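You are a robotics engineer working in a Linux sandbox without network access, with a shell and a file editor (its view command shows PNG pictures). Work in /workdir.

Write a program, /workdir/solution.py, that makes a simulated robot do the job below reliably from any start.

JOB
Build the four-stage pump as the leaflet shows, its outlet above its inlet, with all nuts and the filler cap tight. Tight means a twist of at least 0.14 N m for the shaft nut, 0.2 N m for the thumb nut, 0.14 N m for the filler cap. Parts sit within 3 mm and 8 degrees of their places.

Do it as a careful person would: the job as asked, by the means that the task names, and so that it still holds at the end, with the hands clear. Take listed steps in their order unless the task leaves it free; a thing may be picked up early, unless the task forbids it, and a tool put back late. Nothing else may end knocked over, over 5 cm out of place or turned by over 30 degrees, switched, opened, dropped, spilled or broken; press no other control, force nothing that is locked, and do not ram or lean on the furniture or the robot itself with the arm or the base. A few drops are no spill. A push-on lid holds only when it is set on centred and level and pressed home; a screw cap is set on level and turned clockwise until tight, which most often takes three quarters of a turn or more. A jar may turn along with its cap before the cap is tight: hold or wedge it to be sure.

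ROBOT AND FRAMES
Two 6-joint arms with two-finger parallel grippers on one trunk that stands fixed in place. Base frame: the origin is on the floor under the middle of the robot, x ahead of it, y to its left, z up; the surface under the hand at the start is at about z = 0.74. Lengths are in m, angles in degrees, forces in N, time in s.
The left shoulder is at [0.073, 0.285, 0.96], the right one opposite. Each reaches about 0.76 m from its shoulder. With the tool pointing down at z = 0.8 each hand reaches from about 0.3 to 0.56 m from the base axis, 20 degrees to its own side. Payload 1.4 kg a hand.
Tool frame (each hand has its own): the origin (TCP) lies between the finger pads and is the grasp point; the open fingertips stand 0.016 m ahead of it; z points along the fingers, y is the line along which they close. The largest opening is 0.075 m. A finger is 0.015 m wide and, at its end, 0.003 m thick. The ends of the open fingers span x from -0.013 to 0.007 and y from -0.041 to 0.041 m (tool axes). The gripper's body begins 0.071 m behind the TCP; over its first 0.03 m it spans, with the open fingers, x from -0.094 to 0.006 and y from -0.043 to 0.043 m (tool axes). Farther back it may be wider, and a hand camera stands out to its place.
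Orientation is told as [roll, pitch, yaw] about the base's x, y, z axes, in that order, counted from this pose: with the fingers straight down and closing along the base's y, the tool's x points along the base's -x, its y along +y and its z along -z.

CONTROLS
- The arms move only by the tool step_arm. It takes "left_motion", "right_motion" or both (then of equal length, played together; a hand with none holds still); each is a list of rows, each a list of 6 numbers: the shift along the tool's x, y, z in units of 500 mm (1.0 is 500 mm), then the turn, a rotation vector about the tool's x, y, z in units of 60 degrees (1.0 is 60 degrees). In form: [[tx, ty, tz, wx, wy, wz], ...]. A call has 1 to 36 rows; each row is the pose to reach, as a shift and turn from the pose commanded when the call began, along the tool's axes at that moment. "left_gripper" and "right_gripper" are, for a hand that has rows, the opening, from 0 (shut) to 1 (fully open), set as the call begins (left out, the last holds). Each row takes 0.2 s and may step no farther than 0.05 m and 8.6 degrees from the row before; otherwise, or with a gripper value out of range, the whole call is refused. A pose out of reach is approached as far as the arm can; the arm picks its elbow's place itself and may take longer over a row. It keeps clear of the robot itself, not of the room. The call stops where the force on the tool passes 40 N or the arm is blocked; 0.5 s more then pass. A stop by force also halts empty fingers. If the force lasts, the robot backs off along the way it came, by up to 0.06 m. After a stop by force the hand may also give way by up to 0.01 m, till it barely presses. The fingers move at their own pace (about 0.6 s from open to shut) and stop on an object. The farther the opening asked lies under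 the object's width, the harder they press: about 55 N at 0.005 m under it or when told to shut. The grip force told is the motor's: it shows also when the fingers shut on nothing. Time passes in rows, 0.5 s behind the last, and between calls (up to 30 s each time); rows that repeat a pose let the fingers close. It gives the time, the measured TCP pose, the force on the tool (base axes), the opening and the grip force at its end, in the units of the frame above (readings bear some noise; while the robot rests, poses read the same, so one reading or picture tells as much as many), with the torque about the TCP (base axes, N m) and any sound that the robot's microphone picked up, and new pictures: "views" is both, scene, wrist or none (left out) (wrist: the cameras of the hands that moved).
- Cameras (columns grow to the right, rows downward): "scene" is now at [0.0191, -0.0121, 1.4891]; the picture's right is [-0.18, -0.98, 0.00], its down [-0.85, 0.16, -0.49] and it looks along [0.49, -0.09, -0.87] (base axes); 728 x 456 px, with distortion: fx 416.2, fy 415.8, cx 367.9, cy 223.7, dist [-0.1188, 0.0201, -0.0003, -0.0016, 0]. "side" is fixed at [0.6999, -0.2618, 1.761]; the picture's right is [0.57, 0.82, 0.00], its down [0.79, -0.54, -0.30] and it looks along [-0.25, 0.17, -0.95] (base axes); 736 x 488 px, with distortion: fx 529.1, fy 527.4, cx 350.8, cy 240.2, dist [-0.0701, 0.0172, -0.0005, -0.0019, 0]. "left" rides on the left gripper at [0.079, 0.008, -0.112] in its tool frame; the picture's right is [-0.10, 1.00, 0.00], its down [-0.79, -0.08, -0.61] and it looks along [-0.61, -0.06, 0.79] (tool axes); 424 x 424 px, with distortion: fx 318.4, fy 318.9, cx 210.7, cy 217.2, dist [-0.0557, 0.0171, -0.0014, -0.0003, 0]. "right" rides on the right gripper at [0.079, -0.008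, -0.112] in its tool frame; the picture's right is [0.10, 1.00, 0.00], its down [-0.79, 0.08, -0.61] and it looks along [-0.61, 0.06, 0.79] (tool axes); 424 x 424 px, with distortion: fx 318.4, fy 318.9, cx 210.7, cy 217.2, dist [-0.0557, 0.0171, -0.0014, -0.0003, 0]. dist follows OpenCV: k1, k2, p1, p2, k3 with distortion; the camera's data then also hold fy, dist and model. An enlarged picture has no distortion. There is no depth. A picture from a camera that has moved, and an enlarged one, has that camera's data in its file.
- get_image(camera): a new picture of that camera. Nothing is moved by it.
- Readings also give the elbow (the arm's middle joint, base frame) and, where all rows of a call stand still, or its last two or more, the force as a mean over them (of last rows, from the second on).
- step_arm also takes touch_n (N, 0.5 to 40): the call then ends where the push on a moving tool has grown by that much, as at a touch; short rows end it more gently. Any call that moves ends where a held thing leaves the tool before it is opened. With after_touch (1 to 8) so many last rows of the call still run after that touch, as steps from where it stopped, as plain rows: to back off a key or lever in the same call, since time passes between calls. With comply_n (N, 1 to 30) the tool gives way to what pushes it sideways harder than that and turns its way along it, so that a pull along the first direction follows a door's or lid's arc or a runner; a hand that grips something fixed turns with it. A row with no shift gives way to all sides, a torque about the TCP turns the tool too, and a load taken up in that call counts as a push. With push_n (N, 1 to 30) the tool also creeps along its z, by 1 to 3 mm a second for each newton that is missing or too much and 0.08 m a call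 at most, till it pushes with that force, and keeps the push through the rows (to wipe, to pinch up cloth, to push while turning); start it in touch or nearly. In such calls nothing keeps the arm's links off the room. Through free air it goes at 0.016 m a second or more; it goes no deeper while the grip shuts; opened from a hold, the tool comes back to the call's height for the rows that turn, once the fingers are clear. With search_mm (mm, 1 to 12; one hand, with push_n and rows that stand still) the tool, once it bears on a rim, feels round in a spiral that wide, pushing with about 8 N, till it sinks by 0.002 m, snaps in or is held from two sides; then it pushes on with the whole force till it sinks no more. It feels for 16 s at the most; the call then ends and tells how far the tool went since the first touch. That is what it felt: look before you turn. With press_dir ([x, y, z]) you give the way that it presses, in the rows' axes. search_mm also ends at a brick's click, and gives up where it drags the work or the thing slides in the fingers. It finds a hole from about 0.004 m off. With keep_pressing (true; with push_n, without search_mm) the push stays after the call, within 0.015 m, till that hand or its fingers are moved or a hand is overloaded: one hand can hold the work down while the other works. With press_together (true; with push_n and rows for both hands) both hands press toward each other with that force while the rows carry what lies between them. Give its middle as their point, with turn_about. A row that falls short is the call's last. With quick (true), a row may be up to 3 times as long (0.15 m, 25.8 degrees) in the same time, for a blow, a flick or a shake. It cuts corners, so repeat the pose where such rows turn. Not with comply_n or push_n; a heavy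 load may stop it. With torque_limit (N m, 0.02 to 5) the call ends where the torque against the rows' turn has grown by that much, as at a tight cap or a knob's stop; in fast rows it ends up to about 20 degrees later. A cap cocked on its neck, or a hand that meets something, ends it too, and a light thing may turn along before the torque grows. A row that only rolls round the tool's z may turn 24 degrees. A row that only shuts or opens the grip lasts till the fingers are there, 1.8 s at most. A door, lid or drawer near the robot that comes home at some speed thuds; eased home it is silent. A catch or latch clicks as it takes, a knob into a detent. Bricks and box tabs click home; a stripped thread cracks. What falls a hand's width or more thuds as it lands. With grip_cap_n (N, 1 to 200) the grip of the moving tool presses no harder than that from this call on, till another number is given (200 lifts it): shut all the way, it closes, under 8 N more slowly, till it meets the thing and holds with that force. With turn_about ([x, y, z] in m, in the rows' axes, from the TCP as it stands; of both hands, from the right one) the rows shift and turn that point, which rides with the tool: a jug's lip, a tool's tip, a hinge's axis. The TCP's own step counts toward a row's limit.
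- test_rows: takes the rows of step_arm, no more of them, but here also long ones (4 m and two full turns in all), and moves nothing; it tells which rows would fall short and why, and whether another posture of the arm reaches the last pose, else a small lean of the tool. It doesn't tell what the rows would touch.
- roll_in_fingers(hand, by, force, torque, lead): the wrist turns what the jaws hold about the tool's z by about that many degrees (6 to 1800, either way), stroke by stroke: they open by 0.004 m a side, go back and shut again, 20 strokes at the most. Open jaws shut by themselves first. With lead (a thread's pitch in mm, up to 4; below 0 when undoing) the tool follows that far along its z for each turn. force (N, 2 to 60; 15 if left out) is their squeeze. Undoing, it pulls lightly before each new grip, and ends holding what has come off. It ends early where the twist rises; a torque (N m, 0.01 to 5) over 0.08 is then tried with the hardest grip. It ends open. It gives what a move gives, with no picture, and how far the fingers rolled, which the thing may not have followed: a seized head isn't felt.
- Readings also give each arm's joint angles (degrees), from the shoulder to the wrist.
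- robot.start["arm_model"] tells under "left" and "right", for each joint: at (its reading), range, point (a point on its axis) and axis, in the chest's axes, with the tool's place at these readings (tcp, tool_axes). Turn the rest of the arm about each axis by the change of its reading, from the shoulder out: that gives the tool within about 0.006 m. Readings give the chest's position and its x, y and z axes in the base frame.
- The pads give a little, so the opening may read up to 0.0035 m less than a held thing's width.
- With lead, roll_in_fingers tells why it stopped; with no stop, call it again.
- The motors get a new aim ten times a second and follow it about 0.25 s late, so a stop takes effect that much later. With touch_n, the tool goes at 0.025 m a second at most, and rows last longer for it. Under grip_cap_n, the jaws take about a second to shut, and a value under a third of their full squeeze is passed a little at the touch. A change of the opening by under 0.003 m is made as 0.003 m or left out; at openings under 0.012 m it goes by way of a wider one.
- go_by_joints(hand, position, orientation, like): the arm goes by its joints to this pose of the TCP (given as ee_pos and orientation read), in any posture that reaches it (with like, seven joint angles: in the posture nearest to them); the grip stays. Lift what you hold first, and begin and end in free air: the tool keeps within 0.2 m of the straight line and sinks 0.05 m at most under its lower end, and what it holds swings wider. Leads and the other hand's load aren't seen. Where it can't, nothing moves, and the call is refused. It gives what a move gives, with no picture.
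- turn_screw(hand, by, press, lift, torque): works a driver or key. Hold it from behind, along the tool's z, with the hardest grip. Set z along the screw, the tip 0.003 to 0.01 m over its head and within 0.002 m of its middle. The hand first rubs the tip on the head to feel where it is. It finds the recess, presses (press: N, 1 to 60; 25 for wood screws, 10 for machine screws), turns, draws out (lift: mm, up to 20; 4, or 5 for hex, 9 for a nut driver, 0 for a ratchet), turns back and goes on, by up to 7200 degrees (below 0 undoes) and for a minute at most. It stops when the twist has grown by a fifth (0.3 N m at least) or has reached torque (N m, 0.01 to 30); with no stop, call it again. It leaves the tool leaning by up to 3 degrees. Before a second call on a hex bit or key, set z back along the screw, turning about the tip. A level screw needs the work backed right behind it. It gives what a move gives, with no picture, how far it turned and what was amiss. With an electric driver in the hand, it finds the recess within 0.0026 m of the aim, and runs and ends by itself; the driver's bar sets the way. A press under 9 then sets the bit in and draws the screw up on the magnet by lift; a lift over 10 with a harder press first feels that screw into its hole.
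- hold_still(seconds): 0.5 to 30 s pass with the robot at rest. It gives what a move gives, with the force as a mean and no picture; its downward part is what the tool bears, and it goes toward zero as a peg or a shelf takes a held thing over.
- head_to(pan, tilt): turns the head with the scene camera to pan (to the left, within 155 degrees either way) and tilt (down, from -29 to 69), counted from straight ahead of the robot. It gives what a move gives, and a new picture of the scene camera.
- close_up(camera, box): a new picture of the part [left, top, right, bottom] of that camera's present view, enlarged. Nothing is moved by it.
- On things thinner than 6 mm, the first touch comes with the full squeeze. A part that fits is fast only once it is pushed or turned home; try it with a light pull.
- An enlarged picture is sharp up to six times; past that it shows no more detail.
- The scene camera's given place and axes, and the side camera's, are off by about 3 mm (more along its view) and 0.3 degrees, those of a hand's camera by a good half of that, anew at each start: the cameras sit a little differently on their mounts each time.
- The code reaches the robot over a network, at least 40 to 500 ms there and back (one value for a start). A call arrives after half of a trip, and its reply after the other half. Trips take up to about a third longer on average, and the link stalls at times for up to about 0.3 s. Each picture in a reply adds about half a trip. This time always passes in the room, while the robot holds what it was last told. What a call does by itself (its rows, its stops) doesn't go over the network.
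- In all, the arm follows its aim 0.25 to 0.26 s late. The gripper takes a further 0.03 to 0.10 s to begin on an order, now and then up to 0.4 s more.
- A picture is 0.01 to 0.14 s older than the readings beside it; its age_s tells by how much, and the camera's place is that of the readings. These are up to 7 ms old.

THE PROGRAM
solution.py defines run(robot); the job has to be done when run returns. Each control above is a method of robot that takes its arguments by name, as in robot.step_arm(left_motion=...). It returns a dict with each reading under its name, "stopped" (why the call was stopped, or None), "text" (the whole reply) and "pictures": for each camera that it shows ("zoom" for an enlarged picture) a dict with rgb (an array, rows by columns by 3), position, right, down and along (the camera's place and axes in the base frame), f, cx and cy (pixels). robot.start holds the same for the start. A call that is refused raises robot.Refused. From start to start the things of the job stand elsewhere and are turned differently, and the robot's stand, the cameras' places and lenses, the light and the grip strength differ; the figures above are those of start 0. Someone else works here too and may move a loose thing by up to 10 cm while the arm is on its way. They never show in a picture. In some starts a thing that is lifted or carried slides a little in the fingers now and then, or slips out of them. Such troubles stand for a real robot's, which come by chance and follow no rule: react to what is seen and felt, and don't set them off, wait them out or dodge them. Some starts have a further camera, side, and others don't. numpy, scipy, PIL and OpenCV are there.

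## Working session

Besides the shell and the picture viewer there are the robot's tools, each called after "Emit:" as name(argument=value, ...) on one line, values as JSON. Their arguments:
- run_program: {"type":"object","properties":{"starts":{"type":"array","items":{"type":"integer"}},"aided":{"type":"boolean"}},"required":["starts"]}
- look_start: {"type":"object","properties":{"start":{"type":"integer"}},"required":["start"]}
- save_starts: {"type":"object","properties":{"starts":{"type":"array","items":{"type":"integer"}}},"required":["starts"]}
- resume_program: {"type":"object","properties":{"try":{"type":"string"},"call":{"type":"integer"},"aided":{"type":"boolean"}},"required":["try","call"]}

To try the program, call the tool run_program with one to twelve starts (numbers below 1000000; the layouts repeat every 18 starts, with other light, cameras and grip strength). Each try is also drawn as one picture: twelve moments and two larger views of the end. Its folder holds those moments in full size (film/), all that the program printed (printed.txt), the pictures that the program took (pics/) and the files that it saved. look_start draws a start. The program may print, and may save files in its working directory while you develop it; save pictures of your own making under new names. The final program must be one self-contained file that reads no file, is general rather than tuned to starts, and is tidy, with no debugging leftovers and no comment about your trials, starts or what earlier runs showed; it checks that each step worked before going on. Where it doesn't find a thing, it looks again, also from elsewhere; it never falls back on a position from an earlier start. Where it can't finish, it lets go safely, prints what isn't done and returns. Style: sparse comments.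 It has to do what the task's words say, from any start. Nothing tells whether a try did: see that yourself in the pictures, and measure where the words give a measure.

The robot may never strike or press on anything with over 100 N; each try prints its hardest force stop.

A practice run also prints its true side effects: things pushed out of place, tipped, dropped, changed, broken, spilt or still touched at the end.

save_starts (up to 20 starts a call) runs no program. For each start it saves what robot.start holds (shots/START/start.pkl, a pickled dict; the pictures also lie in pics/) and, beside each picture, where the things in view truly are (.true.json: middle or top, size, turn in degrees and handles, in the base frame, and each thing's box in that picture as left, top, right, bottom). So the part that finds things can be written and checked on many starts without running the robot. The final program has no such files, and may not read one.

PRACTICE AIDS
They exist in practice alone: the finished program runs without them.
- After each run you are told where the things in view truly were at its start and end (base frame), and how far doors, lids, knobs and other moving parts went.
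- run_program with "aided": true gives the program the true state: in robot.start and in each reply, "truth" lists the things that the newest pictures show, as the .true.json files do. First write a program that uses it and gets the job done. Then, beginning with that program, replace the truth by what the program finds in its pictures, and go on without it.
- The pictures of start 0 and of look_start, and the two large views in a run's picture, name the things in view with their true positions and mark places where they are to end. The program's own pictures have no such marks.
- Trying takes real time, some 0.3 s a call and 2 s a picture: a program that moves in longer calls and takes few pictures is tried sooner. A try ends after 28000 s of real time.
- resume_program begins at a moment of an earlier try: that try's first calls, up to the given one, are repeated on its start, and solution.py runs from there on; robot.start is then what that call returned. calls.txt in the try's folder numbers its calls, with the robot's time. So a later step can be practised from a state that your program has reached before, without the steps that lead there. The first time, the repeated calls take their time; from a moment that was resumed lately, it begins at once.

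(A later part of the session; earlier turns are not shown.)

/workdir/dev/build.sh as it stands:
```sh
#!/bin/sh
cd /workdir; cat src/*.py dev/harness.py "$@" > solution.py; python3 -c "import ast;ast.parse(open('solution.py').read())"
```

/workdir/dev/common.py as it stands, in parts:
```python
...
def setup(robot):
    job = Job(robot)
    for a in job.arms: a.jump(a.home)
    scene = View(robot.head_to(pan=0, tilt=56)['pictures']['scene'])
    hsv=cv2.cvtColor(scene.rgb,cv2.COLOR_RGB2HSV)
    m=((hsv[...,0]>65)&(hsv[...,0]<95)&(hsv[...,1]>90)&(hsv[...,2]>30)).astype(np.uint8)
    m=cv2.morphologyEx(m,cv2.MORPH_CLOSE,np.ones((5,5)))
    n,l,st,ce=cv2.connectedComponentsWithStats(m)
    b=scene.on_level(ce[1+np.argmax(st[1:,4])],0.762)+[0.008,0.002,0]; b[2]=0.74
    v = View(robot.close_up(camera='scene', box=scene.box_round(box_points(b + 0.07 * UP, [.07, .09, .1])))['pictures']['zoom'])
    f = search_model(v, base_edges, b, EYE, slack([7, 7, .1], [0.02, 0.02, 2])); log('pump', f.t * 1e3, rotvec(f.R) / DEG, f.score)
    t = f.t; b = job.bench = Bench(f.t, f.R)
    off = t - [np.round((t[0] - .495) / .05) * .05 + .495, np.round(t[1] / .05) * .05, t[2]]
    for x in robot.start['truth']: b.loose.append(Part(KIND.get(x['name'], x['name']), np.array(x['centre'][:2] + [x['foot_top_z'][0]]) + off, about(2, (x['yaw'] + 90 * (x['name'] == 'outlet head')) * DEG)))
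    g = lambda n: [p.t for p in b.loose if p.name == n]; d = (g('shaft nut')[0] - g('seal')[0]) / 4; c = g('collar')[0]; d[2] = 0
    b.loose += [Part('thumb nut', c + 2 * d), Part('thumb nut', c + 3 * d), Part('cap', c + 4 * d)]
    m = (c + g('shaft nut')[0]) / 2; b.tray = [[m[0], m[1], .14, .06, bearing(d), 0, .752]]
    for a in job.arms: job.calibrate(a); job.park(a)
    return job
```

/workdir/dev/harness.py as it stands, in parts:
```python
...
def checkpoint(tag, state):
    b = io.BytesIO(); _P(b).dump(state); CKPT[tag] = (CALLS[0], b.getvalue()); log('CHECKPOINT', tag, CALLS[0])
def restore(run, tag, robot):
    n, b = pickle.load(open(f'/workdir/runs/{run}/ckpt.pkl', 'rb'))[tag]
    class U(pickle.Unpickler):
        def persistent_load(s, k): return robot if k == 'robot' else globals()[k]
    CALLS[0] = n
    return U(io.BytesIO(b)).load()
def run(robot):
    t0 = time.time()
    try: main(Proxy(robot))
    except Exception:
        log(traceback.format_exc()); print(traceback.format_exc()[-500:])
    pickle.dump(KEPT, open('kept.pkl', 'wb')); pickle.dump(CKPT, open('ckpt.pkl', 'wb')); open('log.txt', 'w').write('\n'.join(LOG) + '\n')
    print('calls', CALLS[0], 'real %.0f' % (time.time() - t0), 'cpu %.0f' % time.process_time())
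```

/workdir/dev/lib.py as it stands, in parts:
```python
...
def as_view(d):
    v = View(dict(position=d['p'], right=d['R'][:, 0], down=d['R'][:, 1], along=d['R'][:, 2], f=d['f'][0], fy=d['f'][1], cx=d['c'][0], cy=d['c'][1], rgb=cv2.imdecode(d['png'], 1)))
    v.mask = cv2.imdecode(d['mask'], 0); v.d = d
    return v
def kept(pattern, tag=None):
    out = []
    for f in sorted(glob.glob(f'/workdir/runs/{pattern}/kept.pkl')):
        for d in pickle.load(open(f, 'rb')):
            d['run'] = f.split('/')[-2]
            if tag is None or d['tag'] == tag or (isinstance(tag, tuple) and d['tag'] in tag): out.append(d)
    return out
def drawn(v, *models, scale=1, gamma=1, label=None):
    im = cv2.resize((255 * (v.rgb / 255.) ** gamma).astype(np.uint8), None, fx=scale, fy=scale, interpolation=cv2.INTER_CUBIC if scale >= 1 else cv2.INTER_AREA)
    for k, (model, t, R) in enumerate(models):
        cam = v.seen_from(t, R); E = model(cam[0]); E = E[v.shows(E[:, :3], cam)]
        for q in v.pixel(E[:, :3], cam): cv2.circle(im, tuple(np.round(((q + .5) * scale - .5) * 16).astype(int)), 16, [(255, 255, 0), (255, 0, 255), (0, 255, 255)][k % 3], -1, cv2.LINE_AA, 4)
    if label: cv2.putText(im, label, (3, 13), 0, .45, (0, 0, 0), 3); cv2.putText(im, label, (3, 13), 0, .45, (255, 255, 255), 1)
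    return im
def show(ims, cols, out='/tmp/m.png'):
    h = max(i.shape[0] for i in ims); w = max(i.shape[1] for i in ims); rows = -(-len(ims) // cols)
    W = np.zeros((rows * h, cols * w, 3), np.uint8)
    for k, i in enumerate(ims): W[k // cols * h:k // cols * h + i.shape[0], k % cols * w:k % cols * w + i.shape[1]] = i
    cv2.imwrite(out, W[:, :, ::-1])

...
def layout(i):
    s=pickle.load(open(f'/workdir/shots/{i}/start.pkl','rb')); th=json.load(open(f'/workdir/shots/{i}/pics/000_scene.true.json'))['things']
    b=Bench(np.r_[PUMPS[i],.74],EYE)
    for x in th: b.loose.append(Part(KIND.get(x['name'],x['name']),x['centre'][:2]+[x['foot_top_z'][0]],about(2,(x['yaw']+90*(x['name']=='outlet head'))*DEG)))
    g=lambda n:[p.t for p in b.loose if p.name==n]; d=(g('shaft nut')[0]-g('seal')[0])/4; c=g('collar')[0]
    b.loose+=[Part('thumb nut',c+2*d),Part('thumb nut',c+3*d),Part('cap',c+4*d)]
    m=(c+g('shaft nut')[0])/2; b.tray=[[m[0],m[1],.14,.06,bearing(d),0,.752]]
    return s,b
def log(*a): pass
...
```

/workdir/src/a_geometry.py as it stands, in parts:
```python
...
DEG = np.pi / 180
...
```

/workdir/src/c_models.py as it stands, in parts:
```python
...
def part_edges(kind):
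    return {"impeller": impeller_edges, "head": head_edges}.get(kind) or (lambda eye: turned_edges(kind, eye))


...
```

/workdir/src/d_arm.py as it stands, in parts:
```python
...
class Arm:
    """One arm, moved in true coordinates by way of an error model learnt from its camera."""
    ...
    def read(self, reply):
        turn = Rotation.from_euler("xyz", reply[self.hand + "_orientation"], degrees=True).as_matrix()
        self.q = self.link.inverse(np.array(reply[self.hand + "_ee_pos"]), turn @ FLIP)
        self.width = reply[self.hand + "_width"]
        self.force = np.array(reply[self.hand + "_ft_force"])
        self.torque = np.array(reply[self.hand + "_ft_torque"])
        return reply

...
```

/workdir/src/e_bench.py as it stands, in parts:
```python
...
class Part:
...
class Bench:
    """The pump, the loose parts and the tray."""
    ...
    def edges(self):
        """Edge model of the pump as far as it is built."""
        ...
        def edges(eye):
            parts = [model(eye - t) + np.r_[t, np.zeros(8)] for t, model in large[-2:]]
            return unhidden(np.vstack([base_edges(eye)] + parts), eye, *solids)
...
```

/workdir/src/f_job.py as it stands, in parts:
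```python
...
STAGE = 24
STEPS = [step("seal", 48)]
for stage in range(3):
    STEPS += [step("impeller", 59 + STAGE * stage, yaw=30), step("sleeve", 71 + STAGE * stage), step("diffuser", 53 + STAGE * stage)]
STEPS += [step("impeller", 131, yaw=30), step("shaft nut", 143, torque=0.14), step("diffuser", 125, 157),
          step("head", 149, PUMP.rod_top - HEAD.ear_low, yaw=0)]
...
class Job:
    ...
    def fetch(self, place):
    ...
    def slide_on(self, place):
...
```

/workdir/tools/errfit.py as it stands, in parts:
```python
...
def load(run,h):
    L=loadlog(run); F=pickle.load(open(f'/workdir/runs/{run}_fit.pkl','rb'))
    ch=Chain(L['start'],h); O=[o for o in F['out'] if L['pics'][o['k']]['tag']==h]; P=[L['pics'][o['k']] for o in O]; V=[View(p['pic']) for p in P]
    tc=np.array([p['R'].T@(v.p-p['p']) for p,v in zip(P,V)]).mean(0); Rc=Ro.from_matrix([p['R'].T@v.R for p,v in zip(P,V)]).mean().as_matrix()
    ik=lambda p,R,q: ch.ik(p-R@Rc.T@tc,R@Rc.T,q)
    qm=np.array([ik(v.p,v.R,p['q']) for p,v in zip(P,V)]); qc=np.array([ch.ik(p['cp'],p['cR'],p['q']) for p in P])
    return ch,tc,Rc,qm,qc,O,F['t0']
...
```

```bash
cd /workdir; cat $(ls -d runs/*/ | tail -1)log.txt | cut -c1-260
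```

```text
   4     4 pump [493.6  -51.38 740.02] [ 0.   -0.   -0.07] 0.7193105731981225
   4     4 go left spare 34.8 route [0]
   6     8 calib left 0.75 [ 5.06  2.93 -3.73]
   6     8 go left spare 5.7 route [0]
   8    11 calib left 0.71 [-0.52 -1.85  0.11]
   8    11 go left spare 6.7 route [3]
  10    14 calib left 0.76 [1.15 0.98 1.14]
  10    14 go left spare 7.3 route [0]
  12    16 calib left 0.72 [-1.1  -1.21  3.01]
  12    16 go left spare 2.0 route [2]
  14    19 calib left 0.77 [-0.64 -1.51  0.17]
  14    19 go left spare 2.0 route [1]
  16    21 calib left 0.74 [-0.47 -0.76 -0.14]
  17    21 fingers True [-5.08 -0.32  1.08] [ 0.36  0.21  0.14 -1.43 -2.28  1.81]
  17    21 go left spare 14.6 route [0]
  18    25 go right spare 38.9 route [0]
  20    29 calib right 0.73 [ 1.66 -0.7   0.64]
  20    29 go right spare 24.1 route [0]
  22    31 calib right 0.74 [-0.49  1.67  2.49]
  22    31 go right spare 2.0 route [6]
  24    35 calib right 0.65 [-0.43  3.1   1.39]
  24    35 go right spare 2.0 route [1]
  26    38 calib right 0.65 [ 0.37 -1.72 -1.07]
  26    38 go right spare 2.0 route [4]
  28    41 calib right 0.75 [ 0.65 -1.62  0.16]
  28    41 go right spare 0.9 route [1]
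  30    43 calib right 0.76 [ 0.77 -1.38  0.16]
  31    43 fingers True [ 0.32 -0.51 -1.25] [-0.4   0.3   0.49 -0.59  2.19 -1.64]
  31    43 go right spare 2.0 route [0]
  32    47 CHECKPOINT 0 32
  32    47 go right spare 11.0 route [0]
  34    50 sight seal 0.69 [3.45 1.12 1.71] [ -0.2   -0.04 -79.01]
  34    50 plan seal right {'cost': 2.407, 'lean': 50.0, 'pick': 14.107, 'place': -0.151, 'lowest': 0.063}
  34    50 go right spare 2.0 route [0]
  36    52 sight seal 0.81 [-0.25 -1.69 -0.04] [ -0.35   0.07 -78.98]
  40    57 gripped seal miss 0.3 width 22.6 [-0.32  0.06  0.03] [-0.3  0.5  0.3]
  41    58 go right spare 2.0 route [1]
  43    61 held seal 0.62 [ 1.22  0.08 -1.26] [ 0.87  0.24 -1.04]
  44    61 pump 0.75 [ 1.8  -0.52  0.15] [ 0.01  0.06 -0.02]
  49    68 lined up 0.1
  50    68 held seal 0.71 [ 0.74 -0.05 -1.12] [-0.02  0.07  0.02]
  51    68 pump 0.73 [ 1.76 -0.26 -0.05] [-0.01  0.06 -0.03]
  52    69 lower 151.4 [-1.53  0.63 -2.51] [-0.2  0.8  0.6] None 
  53    71 lower 144.4 [-0.23 -0.94 -1.  ] [-0.3 -0.4  1. ] None 
  54    72 lower 137.5 [-0.14  0.39  1.28] [-0.4 -0.5  0.6] None 
  55    73 lower 130.5 [ 0.34 -0.42  1.49] [0.1 0.4 0.7] None 
  56    75 lower 114.5 [-0.17  0.2   0.85] [-0.2  0.9  2.1] None 
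  57    77 lower 94.5 [-0.29  0.36  0.53] [1.1 1.  1.6] None 
  58    78 lower 74.5 [-0.28 -0.44  0.84] [-1.9 -1.1  1.5] None 
  59    80 lower 62.6 [-0.78  0.15  0.22] [0.1 0.5 1.3] None 
  60    81 let go 
  60    81 go right spare 2.0 route [3]
  62    84 pump 0.72 [ 0.85 -1.04  0.29] [ 0.06  0.04 -0.05]
  63    84 seated seal 0.54 [-0.13 -0.01 47.67] [ 0.19 -0.46 -0.12]
  63    84 CHECKPOINT 1 63
  63    84 go right spare 2.0 route [7]
  65    88 sight impeller 0.65 [ 5.25 -1.14  0.1 ] [  0.15   0.24 178.05]
  65    88 plan impeller right {'cost': 6.457, 'lean': 22.5, 'pick': -19.62, 'place': 72.258, 'lowest': 0.099}
  65    88 go right spare 2.0 route [0]
  67    90 sight impeller 0.57 [0.18 2.2  0.3 ] [  0.44   0.48 177.98]
  75   101 gripped impeller miss 2.1 width 44.4 [-0.9  -2.48  0.98] [-2.5 -0.5  0.6]
  76   102 go right spare 2.0 route [15]
  78   107 held impeller 0.52 [ 0.86  0.04 -0.54] [ 0.57 -0.03  0.77]
  79   107 pump 0.65 [ 0.28 -0.02  0.57] [ 0.08 -0.02  0.08]
  85   115 lined up 6.8
  86   115 held impeller 0.52 [ 0.25 -0.05 -0.3 ] [0.37 0.35 0.29]
  87   115 pump 0.60 [ 0.68 -0.59  0.22] [0.08 0.   0.05]
  88   116 lower 151.4 [-0.46  0.18 -0.33] [2.8 1.1 0.8] None 
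  89   118 lower 144.4 [-0.73  0.36 -1.32] [0.2 0.8 0.6] None 
  90   120 lower 137.5 [-0.19 -0.55 -1.12] [-11.9  -6.6  -2.4] None 
  91   121 lower 130.5 [-0.16 -0.47 -1.22] [ 1.1 -0.6  0.8] None 
  92   122 lower 114.5 [-0.79  0.89  0.75] [ 1.4 -0.5  0.7] None 
  93   124 lower 98.5 [-0.12 -0.25  1.47] [0.2 1.1 1.2] None 
  94   125 let go 
  94   125 go right spare 0.2 route [14]
  96   128 pump 0.67 [-0.18 -0.07 -0.22] [-0.01  0.04 -0.02]
  97   128 seated impeller 0.55 [-0.12 -0.37 58.82] [ 0.1  -0.3  31.16]
  97   128 CHECKPOINT 2 97
  97   128 go right spare 6.0 route [0]
  98   132 go left spare 17.7 route [7]
 100   138 sight sleeve 0.89 [ 4.23 -0.67  3.9 ] [ -0.29  -0.3  -79.12]
 100   138 plan sleeve left {'cost': 2.285, 'lean': 45.0, 'pick': -59.843, 'place': 0.995, 'lowest': 0.083}
 100   138 go left spare 2.0 route [0]
 102   140 sight sleeve 0.85 [-0.21  0.19 -0.63] [ -0.44  -0.3  -79.07]
 110   151 gripped sleeve miss 1.7 width 17.4 [-0.1   1.25  1.36] [ 1.5 -3.1  0.8]
 111   152 go left spare 2.0 route [6]
 113   155 held sleeve 0.67 [-1.31 -0.05 -0.84] [ 0.2  -0.22 -0.2 ]
 114   155 pump 0.77 [1.22 2.25 0.7 ] [-0.1   0.07  0.09]
 120   163 lined up 2.0
 121   163 held sleeve 0.72 [-0.07  0.07  0.07] [ 0.05  0.03 -0.05]
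 122   163 pump 0.77 [0.02 0.52 0.8 ] [-0.12  0.11  0.05]
 123   165 lower 151.4 [-0.47  0.72 -1.52] [-1.1  1.1  0.9] None 
 124   166 lower 144.4 [-0.67  0.59 -1.14] [-0.6  1.7  0.6] None 
 125   168 lower 137.5 [0.94 0.09 1.5 ] [-0.1 -0.5  1.1] None 
 126   169 lower 130.5 [ 0.42 -0.34  1.77] [ 0.3 -0.4 -0.7] None 
 127   171 lower 114.5 [0.52 0.27 0.52] [ 0.4 -1.3  0.9] None 
 128   172 lower 94.5 [ 0.4   0.12 -1.01] [ 0.4 -0.2  1.2] None 
 129   174 lower 82.7 [ 0.19 -0.76  2.05] [ 5.9 -6.2 -0.6] None 
 130   175 let go 
 130   175 go left spare 2.0 route [2]
 132   177 pump 0.70 [1.4  1.61 0.46] [-0.03  0.15  0.11]
 133   177 seated sleeve 0.74 [ 0.48  0.23 70.61] [-0.06 -0.18  0.04]
 133   177 CHECKPOINT 3 133
 133   177 go left spare 2.0 route [2]
 134   182 go right spare 9.4 route [0]
 136   186 sight diffuser 0.66 [2.43 0.6  2.09] [  0.02   0.2  -62.96]
 136   186 plan diffuser right {'cost': 5.292, 'lean': 22.5, 'pick': 46.214, 'place': 59.849, 'lowest': 0.095}
 136   186 go right spare 2.0 route [0]
 138   188 sight diffuser 0.71 [ 0.72 -1.49  0.36] [ -0.04   0.32 -62.98]
 147   200 gripped diffuser miss 1.3 width 56.8 [-0.88  0.74 -0.64] [-0.4  0.6  0.4]
 148   202 go right spare 2.0 route [28]
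 150   205 held diffuser 0.78 [ 0.78  0.07 -0.44] [-0.24  0.07  0.1 ]
 151   205 pump 0.67 [ 1.   -1.51  0.67] [ 0.07 -0.01 -0.01]
 156   212 lined up 0.4
 157   212 held diffuser 0.77 [ 0.08  0.01 -0.1 ] [-0.02  0.06  0.01]
 158   212 pump 0.66 [ 0.92 -1.55  0.19] [ 0.04  0.02 -0.  ]
 159   214 lower 151.4 [-0.9  -1.36 -0.6 ] [0.4 0.1 0.3] None 
 160   215 lower 144.4 [-1.97  0.31 -1.09] [1.7 0.6 0. ] None 
 161   217 lower 137.5 [-1.44 -1.6  -1.8 ] [0.1 1.5 0.2] None 
 162   218 lower 130.5 [-2.2   0.39 -1.68] [6.3 4.  0.8] None 
 163   220 lower 114.5 [-1.35 -1.7  -4.21] [0.6 0.5 0.8] None 
 164   222 lower 94.8 [-1.78  1.69 -0.98] [4.1 1.  0.3] None 
 165   223 let go 
 165   223 go right spare 1.1 route [35]
 167   226 pump 0.60 [-0.43  0.54  0.02] [0.01 0.01 0.03]
 168   226 seated diffuser 0.68 [-0.01  0.32 53.16] [-0.19  0.21 -0.04]
 168   226 CHECKPOINT 4 168
 168   226 go right spare 4.9 route [0]
```

```bash
cd /workdir; cat > dev/v.py <<'E'
# usage: v.py run tags [from call] [to call] [scale] [cols]
exec(open('/workdir/dev/lib.py').read())
a=sys.argv; lo=int(a[3]) if len(a)>3 else 0; hi=int(a[4]) if len(a)>4 else 1e9; sc=float(a[5]) if len(a)>5 else .7
ims=[]
for d in kept(a[1],tuple(a[2].split(','))):
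    if not lo<=d['call']<=hi: continue
    v=as_view(d); ms=[]
    if 'built' in d:
        b=Bench(*d['bench']); b.built=[Part(*x) for x in d['built']]; ms=[(b.edges(),d['t'],d['Rt'])]
    elif 'name' in d: ms=[(part_edges(d['name']),d['t'],d['Rt'])]
    im=drawn(v,*ms,scale=sc,gamma=.8)
    if im.shape[0]==im.shape[1]: im=im[::-1,::-1].copy()
    lab='%d %s %s %.2f'%(d['call'],d['tag'],d.get('name',''),d.get('score',0))
    cv2.putText(im,lab,(3,13),0,.45,(0,0,0),3); cv2.putText(im,lab,(3,13),0,.45,(255,255,255),1)
    ims.append(im)
show(ims,int(a[6]) if len(a)>6 else min(5,len(ims)))
E
python3 dev/v.py 013_start0 held,seated,pump 0 1000 .7 6
```

```text
(no output)
```

View /tmp/m.png

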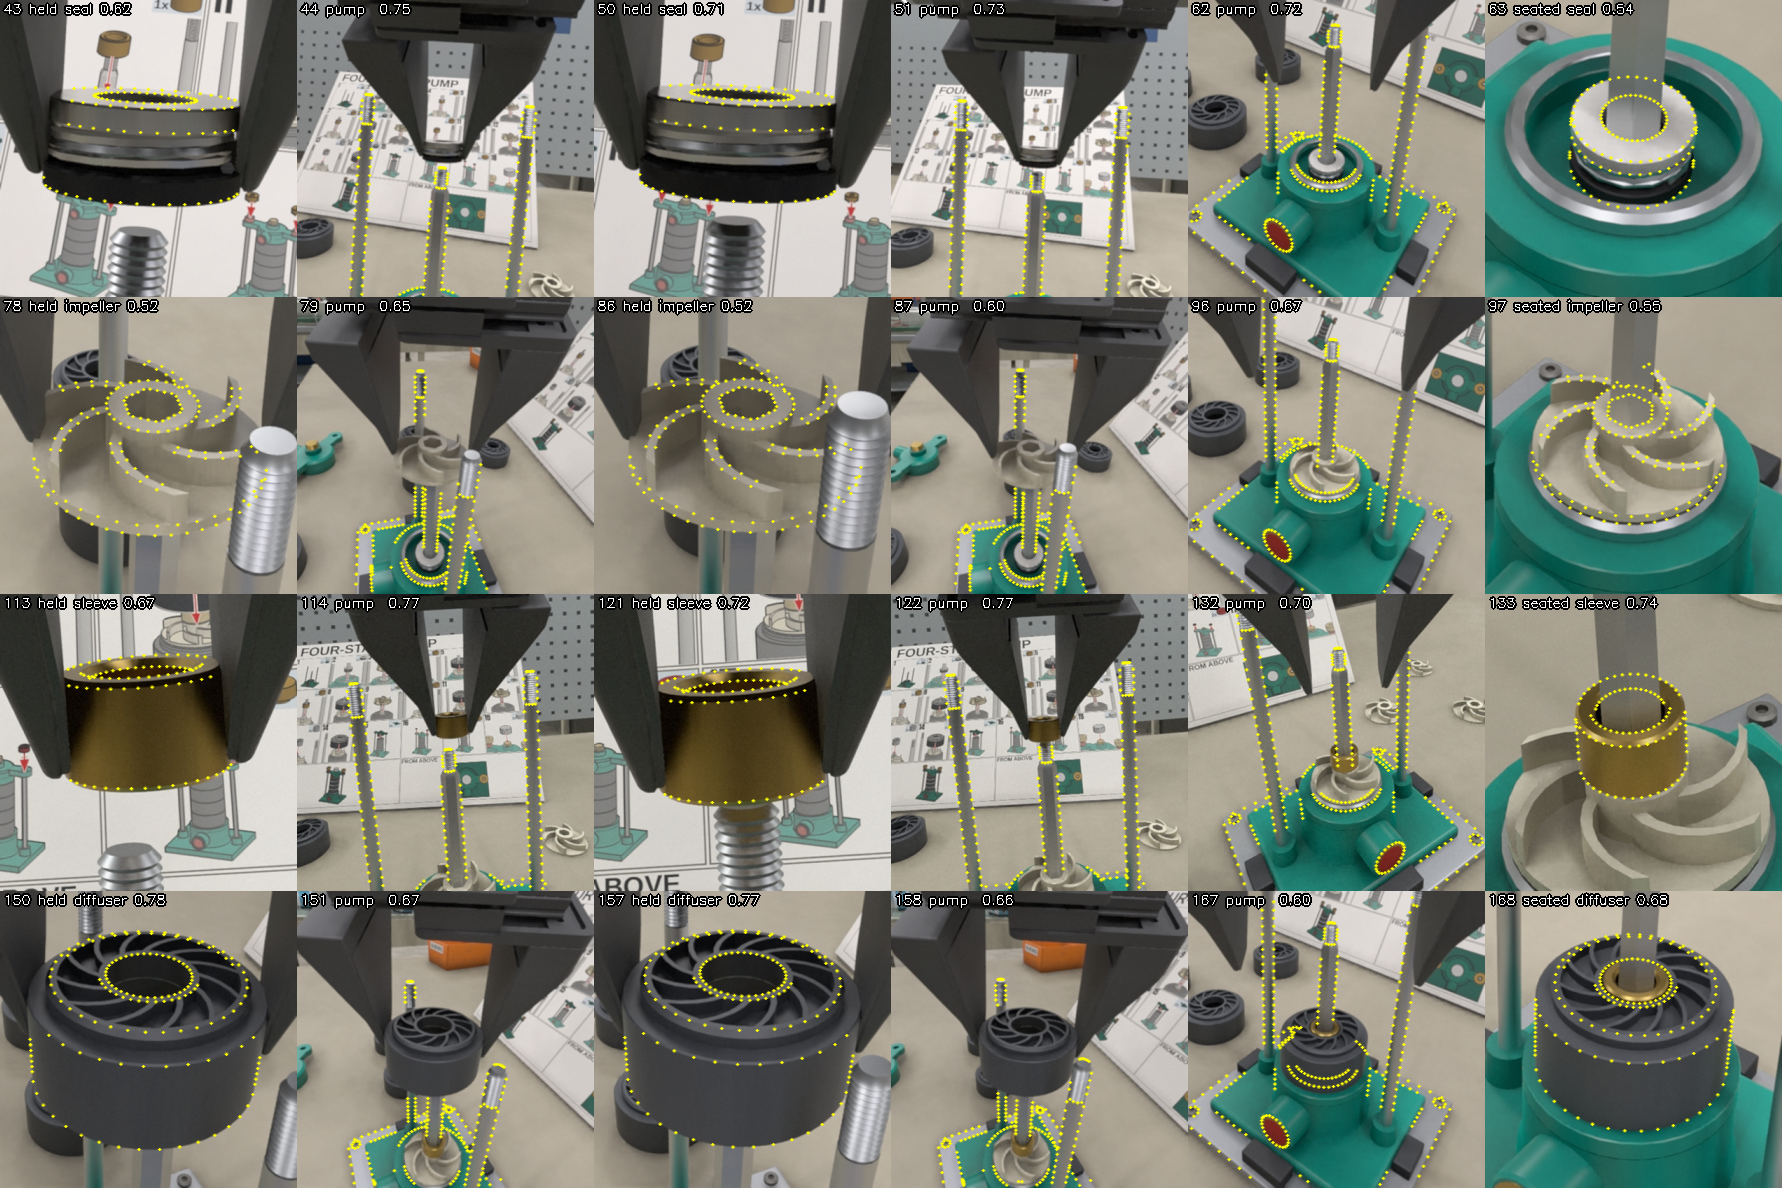

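```bash
cd /workdir; cat >> dev/harness.py <<'E'
MOVES = []
_follow = Arm.follow
def _logged(self, path, **k):
    before = (self.aim, self.q); r = _follow(self, path, **k)
    MOVES.append((CALLS[0], self.hand, before[0], before[1], np.atleast_2d(path)[-1], self.aim, self.q, k.get('speed', .2), k.get('keep', 1), self.held and self.held.name))
    return r
Arm.follow = _logged
E
sed -i "s/pickle.dump(KEPT, open('kept.pkl', 'wb'));/pickle.dump(KEPT, open('kept.pkl', 'wb')); pickle.dump(MOVES, open('moves.pkl', 'wb'));/" dev/harness.py
cat > /tmp/main.py <<'E'
def main(robot):
    job = restore('013_start0', 4, robot)
    for k, place in list(enumerate(STEPS))[4:11]:
        checkpoint(k, job)
        job.slide_on(place)
    checkpoint(11, job)
    plan = job.fetch(STEPS[11])
    checkpoint('nut', (job, plan))
E
dev/build.sh dev/common.py /tmp/main.py
```

```text
(no output)
```

Emit:
resume_program(try="013_start0", call=168)

```text
start 0: the program ran to its end; ended at 452 s after 175 calls; force stops 0; side effects: none; picture: runs/014_start0/film.png
truly, at the start (base frame, m): shaft seal middle [0.38, -0.219, 0.749], turned -79.0 degrees; impeller middle [0.674, -0.286, 0.746], turned -144.0 degrees; shaft sleeve middle [0.39, -0.271, 0.75], turned -79.0 degrees; diffuser middle [0.345, -0.001, 0.754], turned -63.0 degrees; impeller middle [0.548, -0.261, 0.746], turned 38.0 degrees; shaft sleeve middle [0.401, -0.323, 0.75], turned -79.0 degrees; diffuser middle [0.521, 0.19, 0.754], turned 155.0 degrees; impeller middle [0.608, -0.175, 0.746], turned 96.0 degrees; shaft sleeve middle [0.411, -0.375, 0.75], turned -79.0 degrees; diffuser middle [0.513, 0.092, 0.754], turned -82.0 degrees; impeller middle [0.589, -0.388, 0.746], turned 178.0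 degrees; diffuser middle [0.639, 0.125, 0.754], turned 162.0 degrees; outlet head middle [0.349, 0.17, 0.76], turned -122.0 degrees; rod collar middle [0.326, -0.23, 0.748], turned -79.0 degrees; rod collar middle [0.336, -0.282, 0.748], turned -79.0 degrees; shaft nut middle [0.422, -0.427, 0.751], turned -79.0 degrees
truly, at the end (base frame, m): shaft seal middle [0.49, -0.05, 0.791], turned -109.0 degrees; impeller middle [0.674, -0.286, 0.746], turned -144.0 degrees; shaft sleeve middle [0.49, -0.05, 0.815], turned -16.0 degrees; diffuser middle [0.489, -0.05, 0.806], turned -50.0 degrees; impeller middle [0.49, -0.05, 0.827], turned 90.0 degrees; shaft sleeve middle [0.49, -0.05, 0.839], turned -75.0 degrees; diffuser middle [0.597, 0.253, 0.754], turned 154.0 degrees; impeller middle [0.49, -0.05, 0.851], turned 149.0 degrees; shaft sleeve middle [0.49, -0.05, 0.863], turned -74.0 degrees; diffuser middle [0.49, -0.049, 0.83], turned -122.0 degrees; impeller middle [0.49, -0.05, 0.803], turned -90.0 degrees; diffuser middle [0.639, 0.125, 0.754], turned 162.0 degrees; outlet head middle [0.349, 0.17, 0.76], turned -122.0 degrees; rod collar middle [0.326, -0.23, 0.748], turned -79.0 degrees; rod collar middle [0.337, -0.282, 0.748], turned -79.0 degrees; shaft nut middle [0.422, -0.427, 0.751], turned -79.0 degrees
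line 1312, in main
    job.slide_on(place)
    ~~~~~~~~~~~~^^^^^^^
  File "solution.py", line 1224, in slide_on
    plan = self.fetch(place)
  File "solution.py", line 1217, in fetch
    cov = self.hover(arm, part, plan.pick, plan.lean)
  File "solution.py", line 1131, in hover
    return self.sight(arm, part)
           ~~~~~~~~~~^^^^^^^^^^^
  File "solution.py", line 1047, in sight
    raise Trouble("the %s is not where it was" % part.name)
<run_path>.Trouble: the diffuser is not where it was

calls 343 real 135 cpu 6
```

```bash
cd /workdir; ls -d runs/*/ | tail -1; cat $(ls -d runs/*/ | tail -1)log.txt | grep -v " go " | grep -v "lower.* None" | cut -c1-200; tail -2 $(ls -d runs/*/ | tail -1)calls.txt
```

```text
runs/014_start0/
 168     0 CHECKPOINT 4 168
 170   229 sight impeller 0.66 [ 5.57 -0.41 -0.03] [-0.07  0.13 38.18]
 170   229 plan impeller right {'cost': 5.121, 'lean': 22.5, 'pick': 14.347, 'place': 66.094, 'lowest': 0.103}
 172   231 sight impeller 0.62 [-0.17 -0.62  0.3 ] [-0.17  0.32 37.87]
 183   246 gripped impeller miss 0.8 width 45.4 [-0.66 -0.09  0.57] [1.9 0.7 1.2]
 186   251 held impeller 0.55 [ 0.99  0.13 -0.19] [0.2  0.36 0.37]
 187   251 pump 0.51 [-0.07  0.43  0.45] [0.03 0.04 0.1 ]
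 193   259 lined up 1.5
 194   259 held impeller 0.55 [ 0.1  -0.01 -0.13] [0.07 0.14 0.09]
 195   259 pump 0.50 [ 0.87 -0.99  0.28] [0.1  0.05 0.05]
 204   273 pump 0.62 [ 0.57  0.28 -0.  ] [0.   0.06 0.03]
 205   273 seated impeller 0.62 [ 0.36  0.36 81.97] [-0.07  0.65 30.11]
 205   273 CHECKPOINT 5 205
 207   276 sight sleeve 0.83 [ 4.41 -1.54  1.55] [ -0.17  -0.19 -79.05]
 207   276 plan sleeve right {'cost': 1.781, 'lean': 30.0, 'pick': -4.276, 'place': -0.151, 'lowest': 0.104}
 209   278 sight sleeve 0.84 [-0.37  0.58 -0.22] [ -0.25  -0.32 -79.07]
 217   289 gripped sleeve miss 0.5 width 17.3 [-1.36 -0.03 -0.24] [ 0.8 -0.6  0. ]
 220   294 held sleeve 0.75 [ 0.49  0.09 -0.52] [ 0.3  -0.15 -0.17]
 221   294 pump 0.73 [ 1.19 -0.56  0.21] [-0.07  0.07 -0.06]
 227   302 lined up 0.7
 228   302 held sleeve 0.77 [-0.01 -0.04  0.07] [ 0.05  0.09 -0.03]
 229   302 pump 0.72 [0.28 1.02 0.43] [-0.09  0.06 -0.03]
 238   314 pump 0.71 [ 1.18 -0.7   0.54] [-0.03  0.07 -0.06]
 239   314 seated sleeve 0.70 [ 0.33  0.18 94.06] [ 0.24 -0.29 -0.13]
 239   314 CHECKPOINT 6 239
 241   318 sight diffuser 0.77 [3.6  2.66 1.61] [ -0.14   0.29 -81.93]
 241   318 plan diffuser right {'cost': 5.992, 'lean': 55.0, 'pick': 40.84, 'place': -0.151, 'lowest': 0.11}
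 243   326 sight diffuser 0.73 [ 0.68 -1.34  0.37] [ -0.24   0.35 -81.97]
 253   339 gripped diffuser miss 0.5 width 56.0 [0.14 0.71 0.44] [-0.8 -0.1  0.8]
 256   345 held diffuser 0.61 [-0.89  0.15 -0.54] [-0.29 -2.71  0.38]
 257   345 pump 0.75 [ 1.48 -0.02  0.02] [0.06 0.07 0.02]
 262   351 lined up 0.2
 263   351 held diffuser 0.62 [-0.04  0.01  0.04] [-0.1  -0.02  0.14]
 264   351 pump 0.73 [ 1.62  0.03 -0.11] [0.04 0.09 0.01]
 273   364 pump 0.66 [ 1.11 -0.96  0.3 ] [ 0.07  0.06 -0.03]
 274   364 seated diffuser 0.64 [-0.02  0.7  77.25] [-0.16  0.29 -0.1 ]
 274   364 CHECKPOINT 7 274
 276   367 sight impeller 0.66 [ 5.62 -0.38 -0.43] [ 0.02  0.15 95.74]
 276   367 plan impeller right {'cost': 3.731, 'lean': 20.0, 'pick': 17.6, 'place': 71.786, 'lowest': 0.107}
 278   369 sight impeller 0.61 [-0.08 -0.09  0.27] [ 0.02  0.26 95.54]
 290   385 gripped impeller miss 1.0 width 44.5 [-0.19  0.61  0.58] [-10.3  -2.1   2.8]
 293   390 held impeller 0.52 [0.32 0.03 0.01] [0.36 0.08 0.36]
 294   390 pump 0.50 [ 0.17 -0.56  0.51] [0.01 0.03 0.06]
 295   392 lined up 0.4
 296   392 held impeller 0.50 [ 0.05 -0.03 -0.08] [0.16 0.08 0.16]
 297   392 pump 0.49 [ 1.3  -1.83  0.29] [ 0.12  0.05 -0.01]
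 306   405 pump 0.54 [-0.1   0.75  0.81] [-0.05  0.04 -0.05]
 307   405 seated impeller 0.57 [  0.46   0.12 105.2 ] [-0.11  0.69 29.52]
 307   405 CHECKPOINT 8 307
 309   409 sight sleeve 0.77 [ 4.3  -1.43  0.88] [ -0.25  -0.2  -79.08]
 309   409 plan sleeve right {'cost': 1.47, 'lean': 20.0, 'pick': -7.369, 'place': -0.151, 'lowest': 0.125}
 311   410 sight sleeve 0.79 [-0.17  0.9   0.72] [ -0.43  -0.3  -79.09]
 319   421 gripped sleeve miss 0.6 width 17.4 [-0.22 -0.28 -0.42] [-0.4  0.5  0.5]
 322   426 held sleeve 0.77 [-0.04  0.08 -0.14] [ 0.01  0.64 -0.  ]
 323   426 pump 0.65 [ 0.89 -0.13 -0.4 ] [-0.1  0.2 -0.1]
 329   434 lined up 0.7
 330   434 held sleeve 0.76 [-0.01  0.01 -0.02] [ 0.06 -0.   -0.02]
 331   434 pump 0.64 [-0.14  1.76  0.28] [-0.16  0.12 -0.02]
 339   445 pump 0.63 [ 0.94 -0.76  0.19] [ 0.07  0.07 -0.02]
 340   445 seated sleeve 0.70 [  0.25   0.44 117.65] [ 0.32 -0.31 -0.09]
 340   445 CHECKPOINT 9 340
 343   452 sight diffuser 0.07 [4.64 9.65 0.87] [ -0.08  -0.03 154.99]
 343   452 Traceback (most recent call last):
  File "solution.py", line 1275, in run
    try: main(Proxy(robot))
         ~~~~^^^^^^^^^^^^^^
  File "solution.py", line 1312, in main
    job.slide_on(place)
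    ~~~~~~~~~~~~^^^^^^^
  File "solution.py", line 1224, in slide_on
    plan = self.fetch(place)
  File "solution.py", line 1217, in fetch
    cov = self.hover(arm, part, plan.pick, plan.lean)
  File "solution.py", line 1131, in hover
    return self.sight(arm, part)
           ~~~~~~~~~~^^^^^^^^^^^
  File "solution.py", line 1047, in sight
    raise Trouble("the %s is not where it was" % part.name)
<run_path>.Trouble: the diffuser is not where it was

342 452.2 s step_arm
343 452.3 s close_up
```

```bash
cd /workdir; sed -i 's/step("seal", 48)/step("seal", 47.3)/; s/step("impeller", 59 + STAGE/step("impeller", 58 + STAGE/; s/step("sleeve", 71 + STAGE/step("sleeve", 70 + STAGE/; s/step("impeller", 131, yaw=30), step("shaft nut", 143/step("impeller", 130, yaw=30), step("shaft nut", 142/' src/f_job.py
sed -i 's/np.round((t\[0\] - .495) \/ .05) \* .05 + .495/np.round((t[0] - .49) \/ .05) * .05 + .49/' dev/common.py
sed -i 's/b=Bench(np.r_\[PUMPS\[i\],.74\],EYE)/b=Bench(np.r_[PUMPS[i],.74]-[.005,0,0],EYE)/' dev/lib.py
cat > /tmp/main.py <<'E'
def main(robot):
    job = restore('014_start0', 9, robot)
    try: job.slide_on(STEPS[9])
    except Trouble:
        part = min(job.bench.loose, key=lambda p: np.linalg.norm(p.t - [.521, .19, .74])); part.t = np.array([.597 + .0036, .253 - .0014, .74])
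        job.slide_on(STEPS[9])
    checkpoint(10, job)
    job.slide_on(STEPS[10])
    checkpoint(11, job)
    place = STEPS[11]
    plan = job.fetch(place)
    checkpoint('nut', (job, plan))
E
dev/build.sh dev/common.py /tmp/main.py
cat > dev/l.sh <<'E'
#!/bin/sh
d=$(ls -d /workdir/runs/*/ | tail -1); echo $d; grep -v " go " ${d}log.txt | grep -v "lower.* None" | cut -c1-${1:-200}
E
chmod +x dev/l.sh
```

```text
(no output)
```

Emit:
resume_program(try="014_start0", call=340)

```text
start 0: the program ran to its end; ended at 544 s after 73 calls; force stops 0; side effects: none; picture: runs/015_start0/film.png
truly, at the start (base frame, m): shaft seal middle [0.38, -0.219, 0.749], turned -79.0 degrees; impeller middle [0.674, -0.286, 0.746], turned -144.0 degrees; shaft sleeve middle [0.39, -0.271, 0.75], turned -79.0 degrees; diffuser middle [0.345, -0.001, 0.754], turned -63.0 degrees; impeller middle [0.548, -0.261, 0.746], turned 38.0 degrees; shaft sleeve middle [0.401, -0.323, 0.75], turned -79.0 degrees; diffuser middle [0.521, 0.19, 0.754], turned 155.0 degrees; impeller middle [0.608, -0.175, 0.746], turned 96.0 degrees; shaft sleeve middle [0.411, -0.375, 0.75], turned -79.0 degrees; diffuser middle [0.513, 0.092, 0.754], turned -82.0 degrees; impeller middle [0.589, -0.388, 0.746], turned 178.0 degrees; diffuser middle [0.639, 0.125, 0.754], turned 162.0 degrees; outlet head middle [0.349, 0.17, 0.76], turned -122.0 degrees; rod collar middle [0.326, -0.23, 0.748], turned -79.0 degrees; rod collar middle [0.336, -0.282, 0.748], turned -79.0 degrees; shaft nut middle [0.422, -0.427, 0.751], turned -79.0 degrees
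truly, at the end (base frame, m): impeller middle [0.49, -0.049, 0.881], turned -90.0 degrees; shaft sleeve middle [0.49, -0.05, 0.815], turned -16.0 degrees; diffuser middle [0.49, -0.05, 0.806], turned -50.0 degrees; impeller middle [0.49, -0.05, 0.827], turned 90.0 degrees; shaft sleeve middle [0.49, -0.05, 0.838], turned -74.0 degrees; diffuser middle [0.49, -0.048, 0.86], turned 115.0 degrees; impeller middle [0.49, -0.05, 0.85], turned 150.0 degrees; shaft sleeve middle [0.49, -0.05, 0.862], turned -81.0 degrees; diffuser middle [0.489, -0.05, 0.83], turned -119.0 degrees; diffuser middle [0.639, 0.125, 0.754], turned 162.0 degrees; outlet head middle [0.349, 0.17, 0.76], turned -122.0 degrees; rod collar middle [0.326, -0.23, 0.748], turned -79.0 degrees; rod collar middle [0.337, -0.282, 0.748], turned -79.0 degrees; shaft nut middle [0.402, -0.406, 0.751], turned -82.0 degrees; thumb nut middle [0.347, -0.334, 0.751], turned -79.0 degrees; thumb nut middle [0.357, -0.386, 0.751], turned -79.0 degrees
e 1275, in run
    try: main(Proxy(robot))
         ~~~~^^^^^^^^^^^^^^
  File "solution.py", line 1318, in main
    plan = job.fetch(place)
  File "solution.py", line 1217, in fetch
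    cov = self.hover(arm, part, plan.pick, plan.lean)
  File "solution.py", line 1131, in hover
    return self.sight(arm, part)
           ~~~~~~~~~~^^^^^^^^^^^
  File "solution.py", line 1047, in sight
    raise Trouble("the %s is not where it was" % part.name)
<run_path>.Trouble: the shaft nut is not where it was

calls 413 real 63 cpu 3
```

```bash
cd /workdir; dev/l.sh; cat > /tmp/f.py <<'E'
exec(open('/workdir/dev/lib.py').read())
np.set_printoptions(precision=2,floatmode='fixed',sign=' ')
M=pickle.load(open('runs/014_start0/moves.pkl','rb'))
for m in M[:42]:
    if m[8]>1 or m[7]<.05: print(m[0],m[1][0],m[8],'lead0',(m[2]-m[3])[:3]/DEG,'want',(m[4]-m[3])[:3]/DEG,'daim',(m[5]-m[2])[:3]/DEG,'got',(m[6]-m[3])[:3]/DEG,'lead1',(m[5]-m[6])[:3]/DEG)
E
python3 /tmp/f.py
```

```text
/workdir/runs/015_start0/
 343   452 sight diffuser 0.72 [8.42 1.43 1.29] [  0.05  -0.11 155.01]
 343   452 plan diffuser left {'cost': 4.854, 'lean': 27.5, 'pick': -13.197, 'place': -54.005, 'lowest': 0.125}
 345   454 sight diffuser 0.76 [-0.96  0.56 -0.78] [  0.45  -0.26 154.99]
 353   464 gripped diffuser miss 2.0 width 56.2 [-1.24 -0.09 -0.51] [2.  0.1 1.5]
 356   470 held diffuser 0.79 [-0.74  0.18 -0.88] [-0.17  0.23  0.09]
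 357   470 pump 0.63 [-0.56  0.26  0.7 ] [ 0.04 -0.04 -0.02]
 363   478 lined up 3.1
 364   478 held diffuser 0.80 [-0.01  0.01 -0.02] [-0.01 -0.01  0.  ]
 365   478 pump 0.62 [0.45 0.63 0.64] [-0.02  0.01 -0.01]
 373   489 pump 0.62 [0.06 0.39 0.68] [0.04 0.02 0.04]
 374   489 seated diffuser 0.29 [  0.89   0.67 107.32] [-1.58  0.99 -0.06]
 374   489 CHECKPOINT 10 374
 377   497 sight impeller 0.66 [ 6.85  1.45 -0.45] [  -0.31   -0.07 -143.45]
 377   497 plan impeller right {'cost': 5.659, 'lean': 30.0, 'pick': 6.32, 'place': 59.698, 'lowest': 0.13}
 379   499 sight impeller 0.60 [-0.18 -2.24  0.04] [  -0.38   -0.19 -143.85]
 391   516 gripped impeller miss 2.0 width 45.7 [ 0.68 -0.03  0.44] [ 0.6 -0.3  2.6]
 394   522 held impeller 0.54 [ 0.73  0.06 -0.23] [ 0.59  0.47 -0.14]
 395   522 pump 0.50 [ 0.2   0.23 -0.2 ] [0.06 0.07 0.11]
 401   530 lined up 0.9
 402   530 held impeller 0.57 [ 0.11 -0.04 -0.14] [0.08 0.09 0.05]
 403   530 pump 0.46 [ 0.74 -0.61 -0.03] [0.08 0.12 0.07]
 410   540 pump 0.52 [0.5  1.02 0.29] [-0.04  0.02  0.08]
 411   540 seated impeller 0.20 [ -0.08   0.83 136.99] [-1.13  0.27 32.11]
 411   540 CHECKPOINT 11 411
 413   544 sight shaft nut 0.09 [-12.04  15.2   -2.73] [  0.25   0.38 -58.81]
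 413   544 Traceback (most recent call last):
  File "solution.py", line 1275, in run
    try: main(Proxy(robot))
         ~~~~^^^^^^^^^^^^^^
  File "solution.py", line 1318, in main
    plan = job.fetch(place)
  File "solution.py", line 1217, in fetch
    cov = self.hover(arm, part, plan.pick, plan.lean)
  File "solution.py", line 1131, in hover
    return self.sight(arm, part)
           ~~~~~~~~~~^^^^^^^^^^^
  File "solution.py", line 1047, in sight
    raise Trouble("the %s is not where it was" % part.name)
<run_path>.Trouble: the shaft nut is not where it was

173 r 4.0 lead0 [-0.30  0.03  0.48] want [-0.16  0.26  0.53] daim [-0.16  0.56  0.53] got [-0.33  0.27  1.12] lead1 [-0.14  0.32 -0.11]
174 r 4.0 lead0 [-0.14  0.32 -0.11] want [ 0.07 -0.19 -0.17] daim [ 0.33 -0.84 -0.29] got [ 0.20 -0.10 -0.27] lead1 [-0.01 -0.42 -0.13]
175 r 4.0 lead0 [-0.01 -0.42 -0.13] want [-0.15 -0.17  0.28] daim [-0.26 -0.17  0.63] got [-0.13 -0.20  0.56] lead1 [-0.14 -0.39 -0.06]
176 r 4.0 lead0 [-0.14 -0.39 -0.06] want [ 0.08  0.02 -0.27] daim [ 0.34  0.18 -0.43] got [-0.03 -0.01 -0.13] lead1 [ 0.23 -0.21 -0.36]
177 r 1 lead0 [ 0.23 -0.21 -0.36] want [ 0.04  1.84  0.18] daim [-0.07  2.37  0.75] got [-0.03  1.49  0.72] lead1 [ 0.19  0.67 -0.32]
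178 r 4.0 lead0 [ 0.19  0.67 -0.32] want [ 0.09  0.25 -0.34] daim [ 0.09  0.25 -0.34] got [ 0.18  0.27 -0.63] lead1 [ 0.10  0.65 -0.02]
179 r 4.0 lead0 [ 0.10  0.65 -0.02] want [-0.11  0.23 -0.28] daim [-0.32  0.23 -0.47] got [-0.18  0.23 -0.23] lead1 [-0.05  0.65 -0.27]
180 r 4.0 lead0 [-0.05  0.65 -0.27] want [ 0.13 -0.24  0.50] daim [ 0.29 -1.22  0.98] got [ 0.14 -0.55  0.93] lead1 [ 0.11 -0.02 -0.21]
181 r 4.0 lead0 [ 0.11 -0.02 -0.21] want [-0.05  0.07  0.13] daim [-0.28  0.42  0.56] got [-0.11 -0.02  0.16] lead1 [-0.05  0.42  0.19]
182 r 4.0 lead0 [-0.05  0.42  0.19] want [ 0.07  0.08  0.00] daim [ 0.25  0.08  0.01] got [ 0.14 -0.01  0.04] lead1 [ 0.05  0.51  0.16]
188 r 1 lead0 [ 0.04  0.23  0.49] want [-0.09 -0.10  1.54] daim [-0.25 -0.66  1.27] got [-0.20 -0.22  1.50] lead1 [-0.01 -0.21  0.25]
189 r 4.0 lead0 [-0.01 -0.21  0.25] want [ 0.20  0.24 -0.22] daim [ 0.33  0.79 -0.70] got [ 0.12  0.04 -0.01] lead1 [ 0.20  0.53 -0.44]
190 r 4.0 lead0 [ 0.20  0.53 -0.44] want [-0.01  0.01  0.16] daim [-0.12  0.01  0.82] got [-0.00  0.26  0.74] lead1 [ 0.08  0.28 -0.36]
191 r 4.0 lead0 [ 0.08  0.28 -0.36] want [-0.04 -0.34 -0.42] daim [-0.25 -0.95 -0.42] got [-0.11 -0.42 -0.56] lead1 [-0.05 -0.24 -0.22]
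192 r 4.0 lead0 [-0.05 -0.24 -0.22] want [ 0.08  0.11  0.09] daim [ 0.25  0.69  0.53] got [ 0.18  0.03  0.62] lead1 [ 0.02  0.41 -0.31]
193 r 4.0 lead0 [ 0.02  0.41 -0.31] want [-0.10 -0.07 -0.24] daim [-0.24 -0.81 -0.24] got [-0.25  0.08 -0.76] lead1 [ 0.03 -0.48  0.21]
196 r 1 lead0 [-0.05 -0.73  0.61] want [-0.13 -0.13  2.08] daim [-0.20  0.27  1.69] got [-0.15 -0.27  2.24] lead1 [-0.11 -0.19  0.07]
197 r 1 lead0 [-0.11 -0.19  0.07] want [ 0.02  0.20  1.32] daim [ 0.24  0.73  1.47] got [ 0.17  0.32  1.31] lead1 [-0.03  0.21  0.23]
198 r 1 lead0 [-0.03  0.21  0.23] want [-0.14  0.01  1.39] daim [-0.23  0.06  1.38] got [-0.22  0.18  1.13] lead1 [-0.04  0.10  0.48]
199 r 1 lead0 [-0.04  0.10  0.48] want [ 0.09 -0.00  1.57] daim [ 0.25 -0.04  1.30] got [ 0.24 -0.11  1.45] lead1 [-0.03  0.17  0.34]
200 r 1 lead0 [-0.03  0.17  0.34] want [-0.13  0.66  2.82] daim [-0.22  0.83  2.70] got [-0.12  0.46  3.64] lead1 [-0.13  0.53 -0.60]
201 r 1 lead0 [-0.13  0.53 -0.60] want [ 0.00  0.71  0.84] daim [ 0.05  0.51  1.66] got [-0.10  0.76  0.90] lead1 [ 0.02  0.28  0.16]
210 r 4.0 lead0 [-0.04  0.33  0.06] want [ 0.09  1.06 -0.55] daim [ 0.24  1.06 -0.82] got [ 0.15  1.21 -0.39] lead1 [ 0.05  0.18 -0.38]
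211 r 1 lead0 [ 0.05  0.18 -0.38] want [ 0.06  2.63  1.03] daim [ 0.13  2.78  1.63] got [ 0.23  2.52  1.37] lead1 [-0.04  0.44 -0.12]
212 r 4.0 lead0 [-0.04  0.44 -0.12] want [-0.12  0.09 -0.25] daim [-0.20  0.09 -0.35] got [-0.31  0.20 -0.43] lead1 [ 0.07  0.33 -0.04]
213 r 4.0 lead0 [ 0.07  0.33 -0.04] want [ 0.16 -0.05 -0.07] daim [ 0.22 -0.53 -0.25] got [ 0.10 -0.10 -0.25] lead1 [ 0.18 -0.10 -0.03]
214 r 4.0 lead0 [ 0.18 -0.10 -0.03] want [ 0.16  0.04  0.22] daim [ 0.16  0.45  0.47] got [ 0.27  0.01  0.43] lead1 [ 0.07  0.35  0.00]
215 r 4.0 lead0 [ 0.07  0.35  0.00] want [-0.07 -0.04  0.10] daim [-0.26 -0.48  0.32] got [-0.25  0.02  0.17] lead1 [ 0.06 -0.15  0.15]
216 r 4.0 lead0 [ 0.06 -0.15  0.15] want [ 0.16 -0.07 -0.02] daim [ 0.22 -0.25 -0.19] got [ 0.09 -0.09 -0.03] lead1 [ 0.20 -0.31 -0.01]
222 r 1 lead0 [-0.35  0.43 -0.37] want [-0.57  0.48  0.59] daim [-0.34  0.38  1.18] got [-0.28  0.65  0.56] lead1 [-0.41  0.17  0.26]
223 r 4.0 lead0 [-0.41  0.17  0.26] want [-0.18 -0.05 -0.16] daim [-0.18 -0.55 -0.63] got [-0.42  0.02 -0.17] lead1 [-0.17 -0.40 -0.20]
224 r 4.0 lead0 [-0.17 -0.40 -0.20] want [ 0.06 -0.24  0.31] daim [ 0.35 -0.24  0.73] got [ 0.15 -0.24  0.62] lead1 [ 0.03 -0.41 -0.10]
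225 r 4.0 lead0 [ 0.03 -0.41 -0.10] want [-0.08 -0.13 -0.08] daim [-0.23 -0.13 -0.21] got [-0.12 -0.19 -0.04] lead1 [-0.07 -0.34 -0.26]
```

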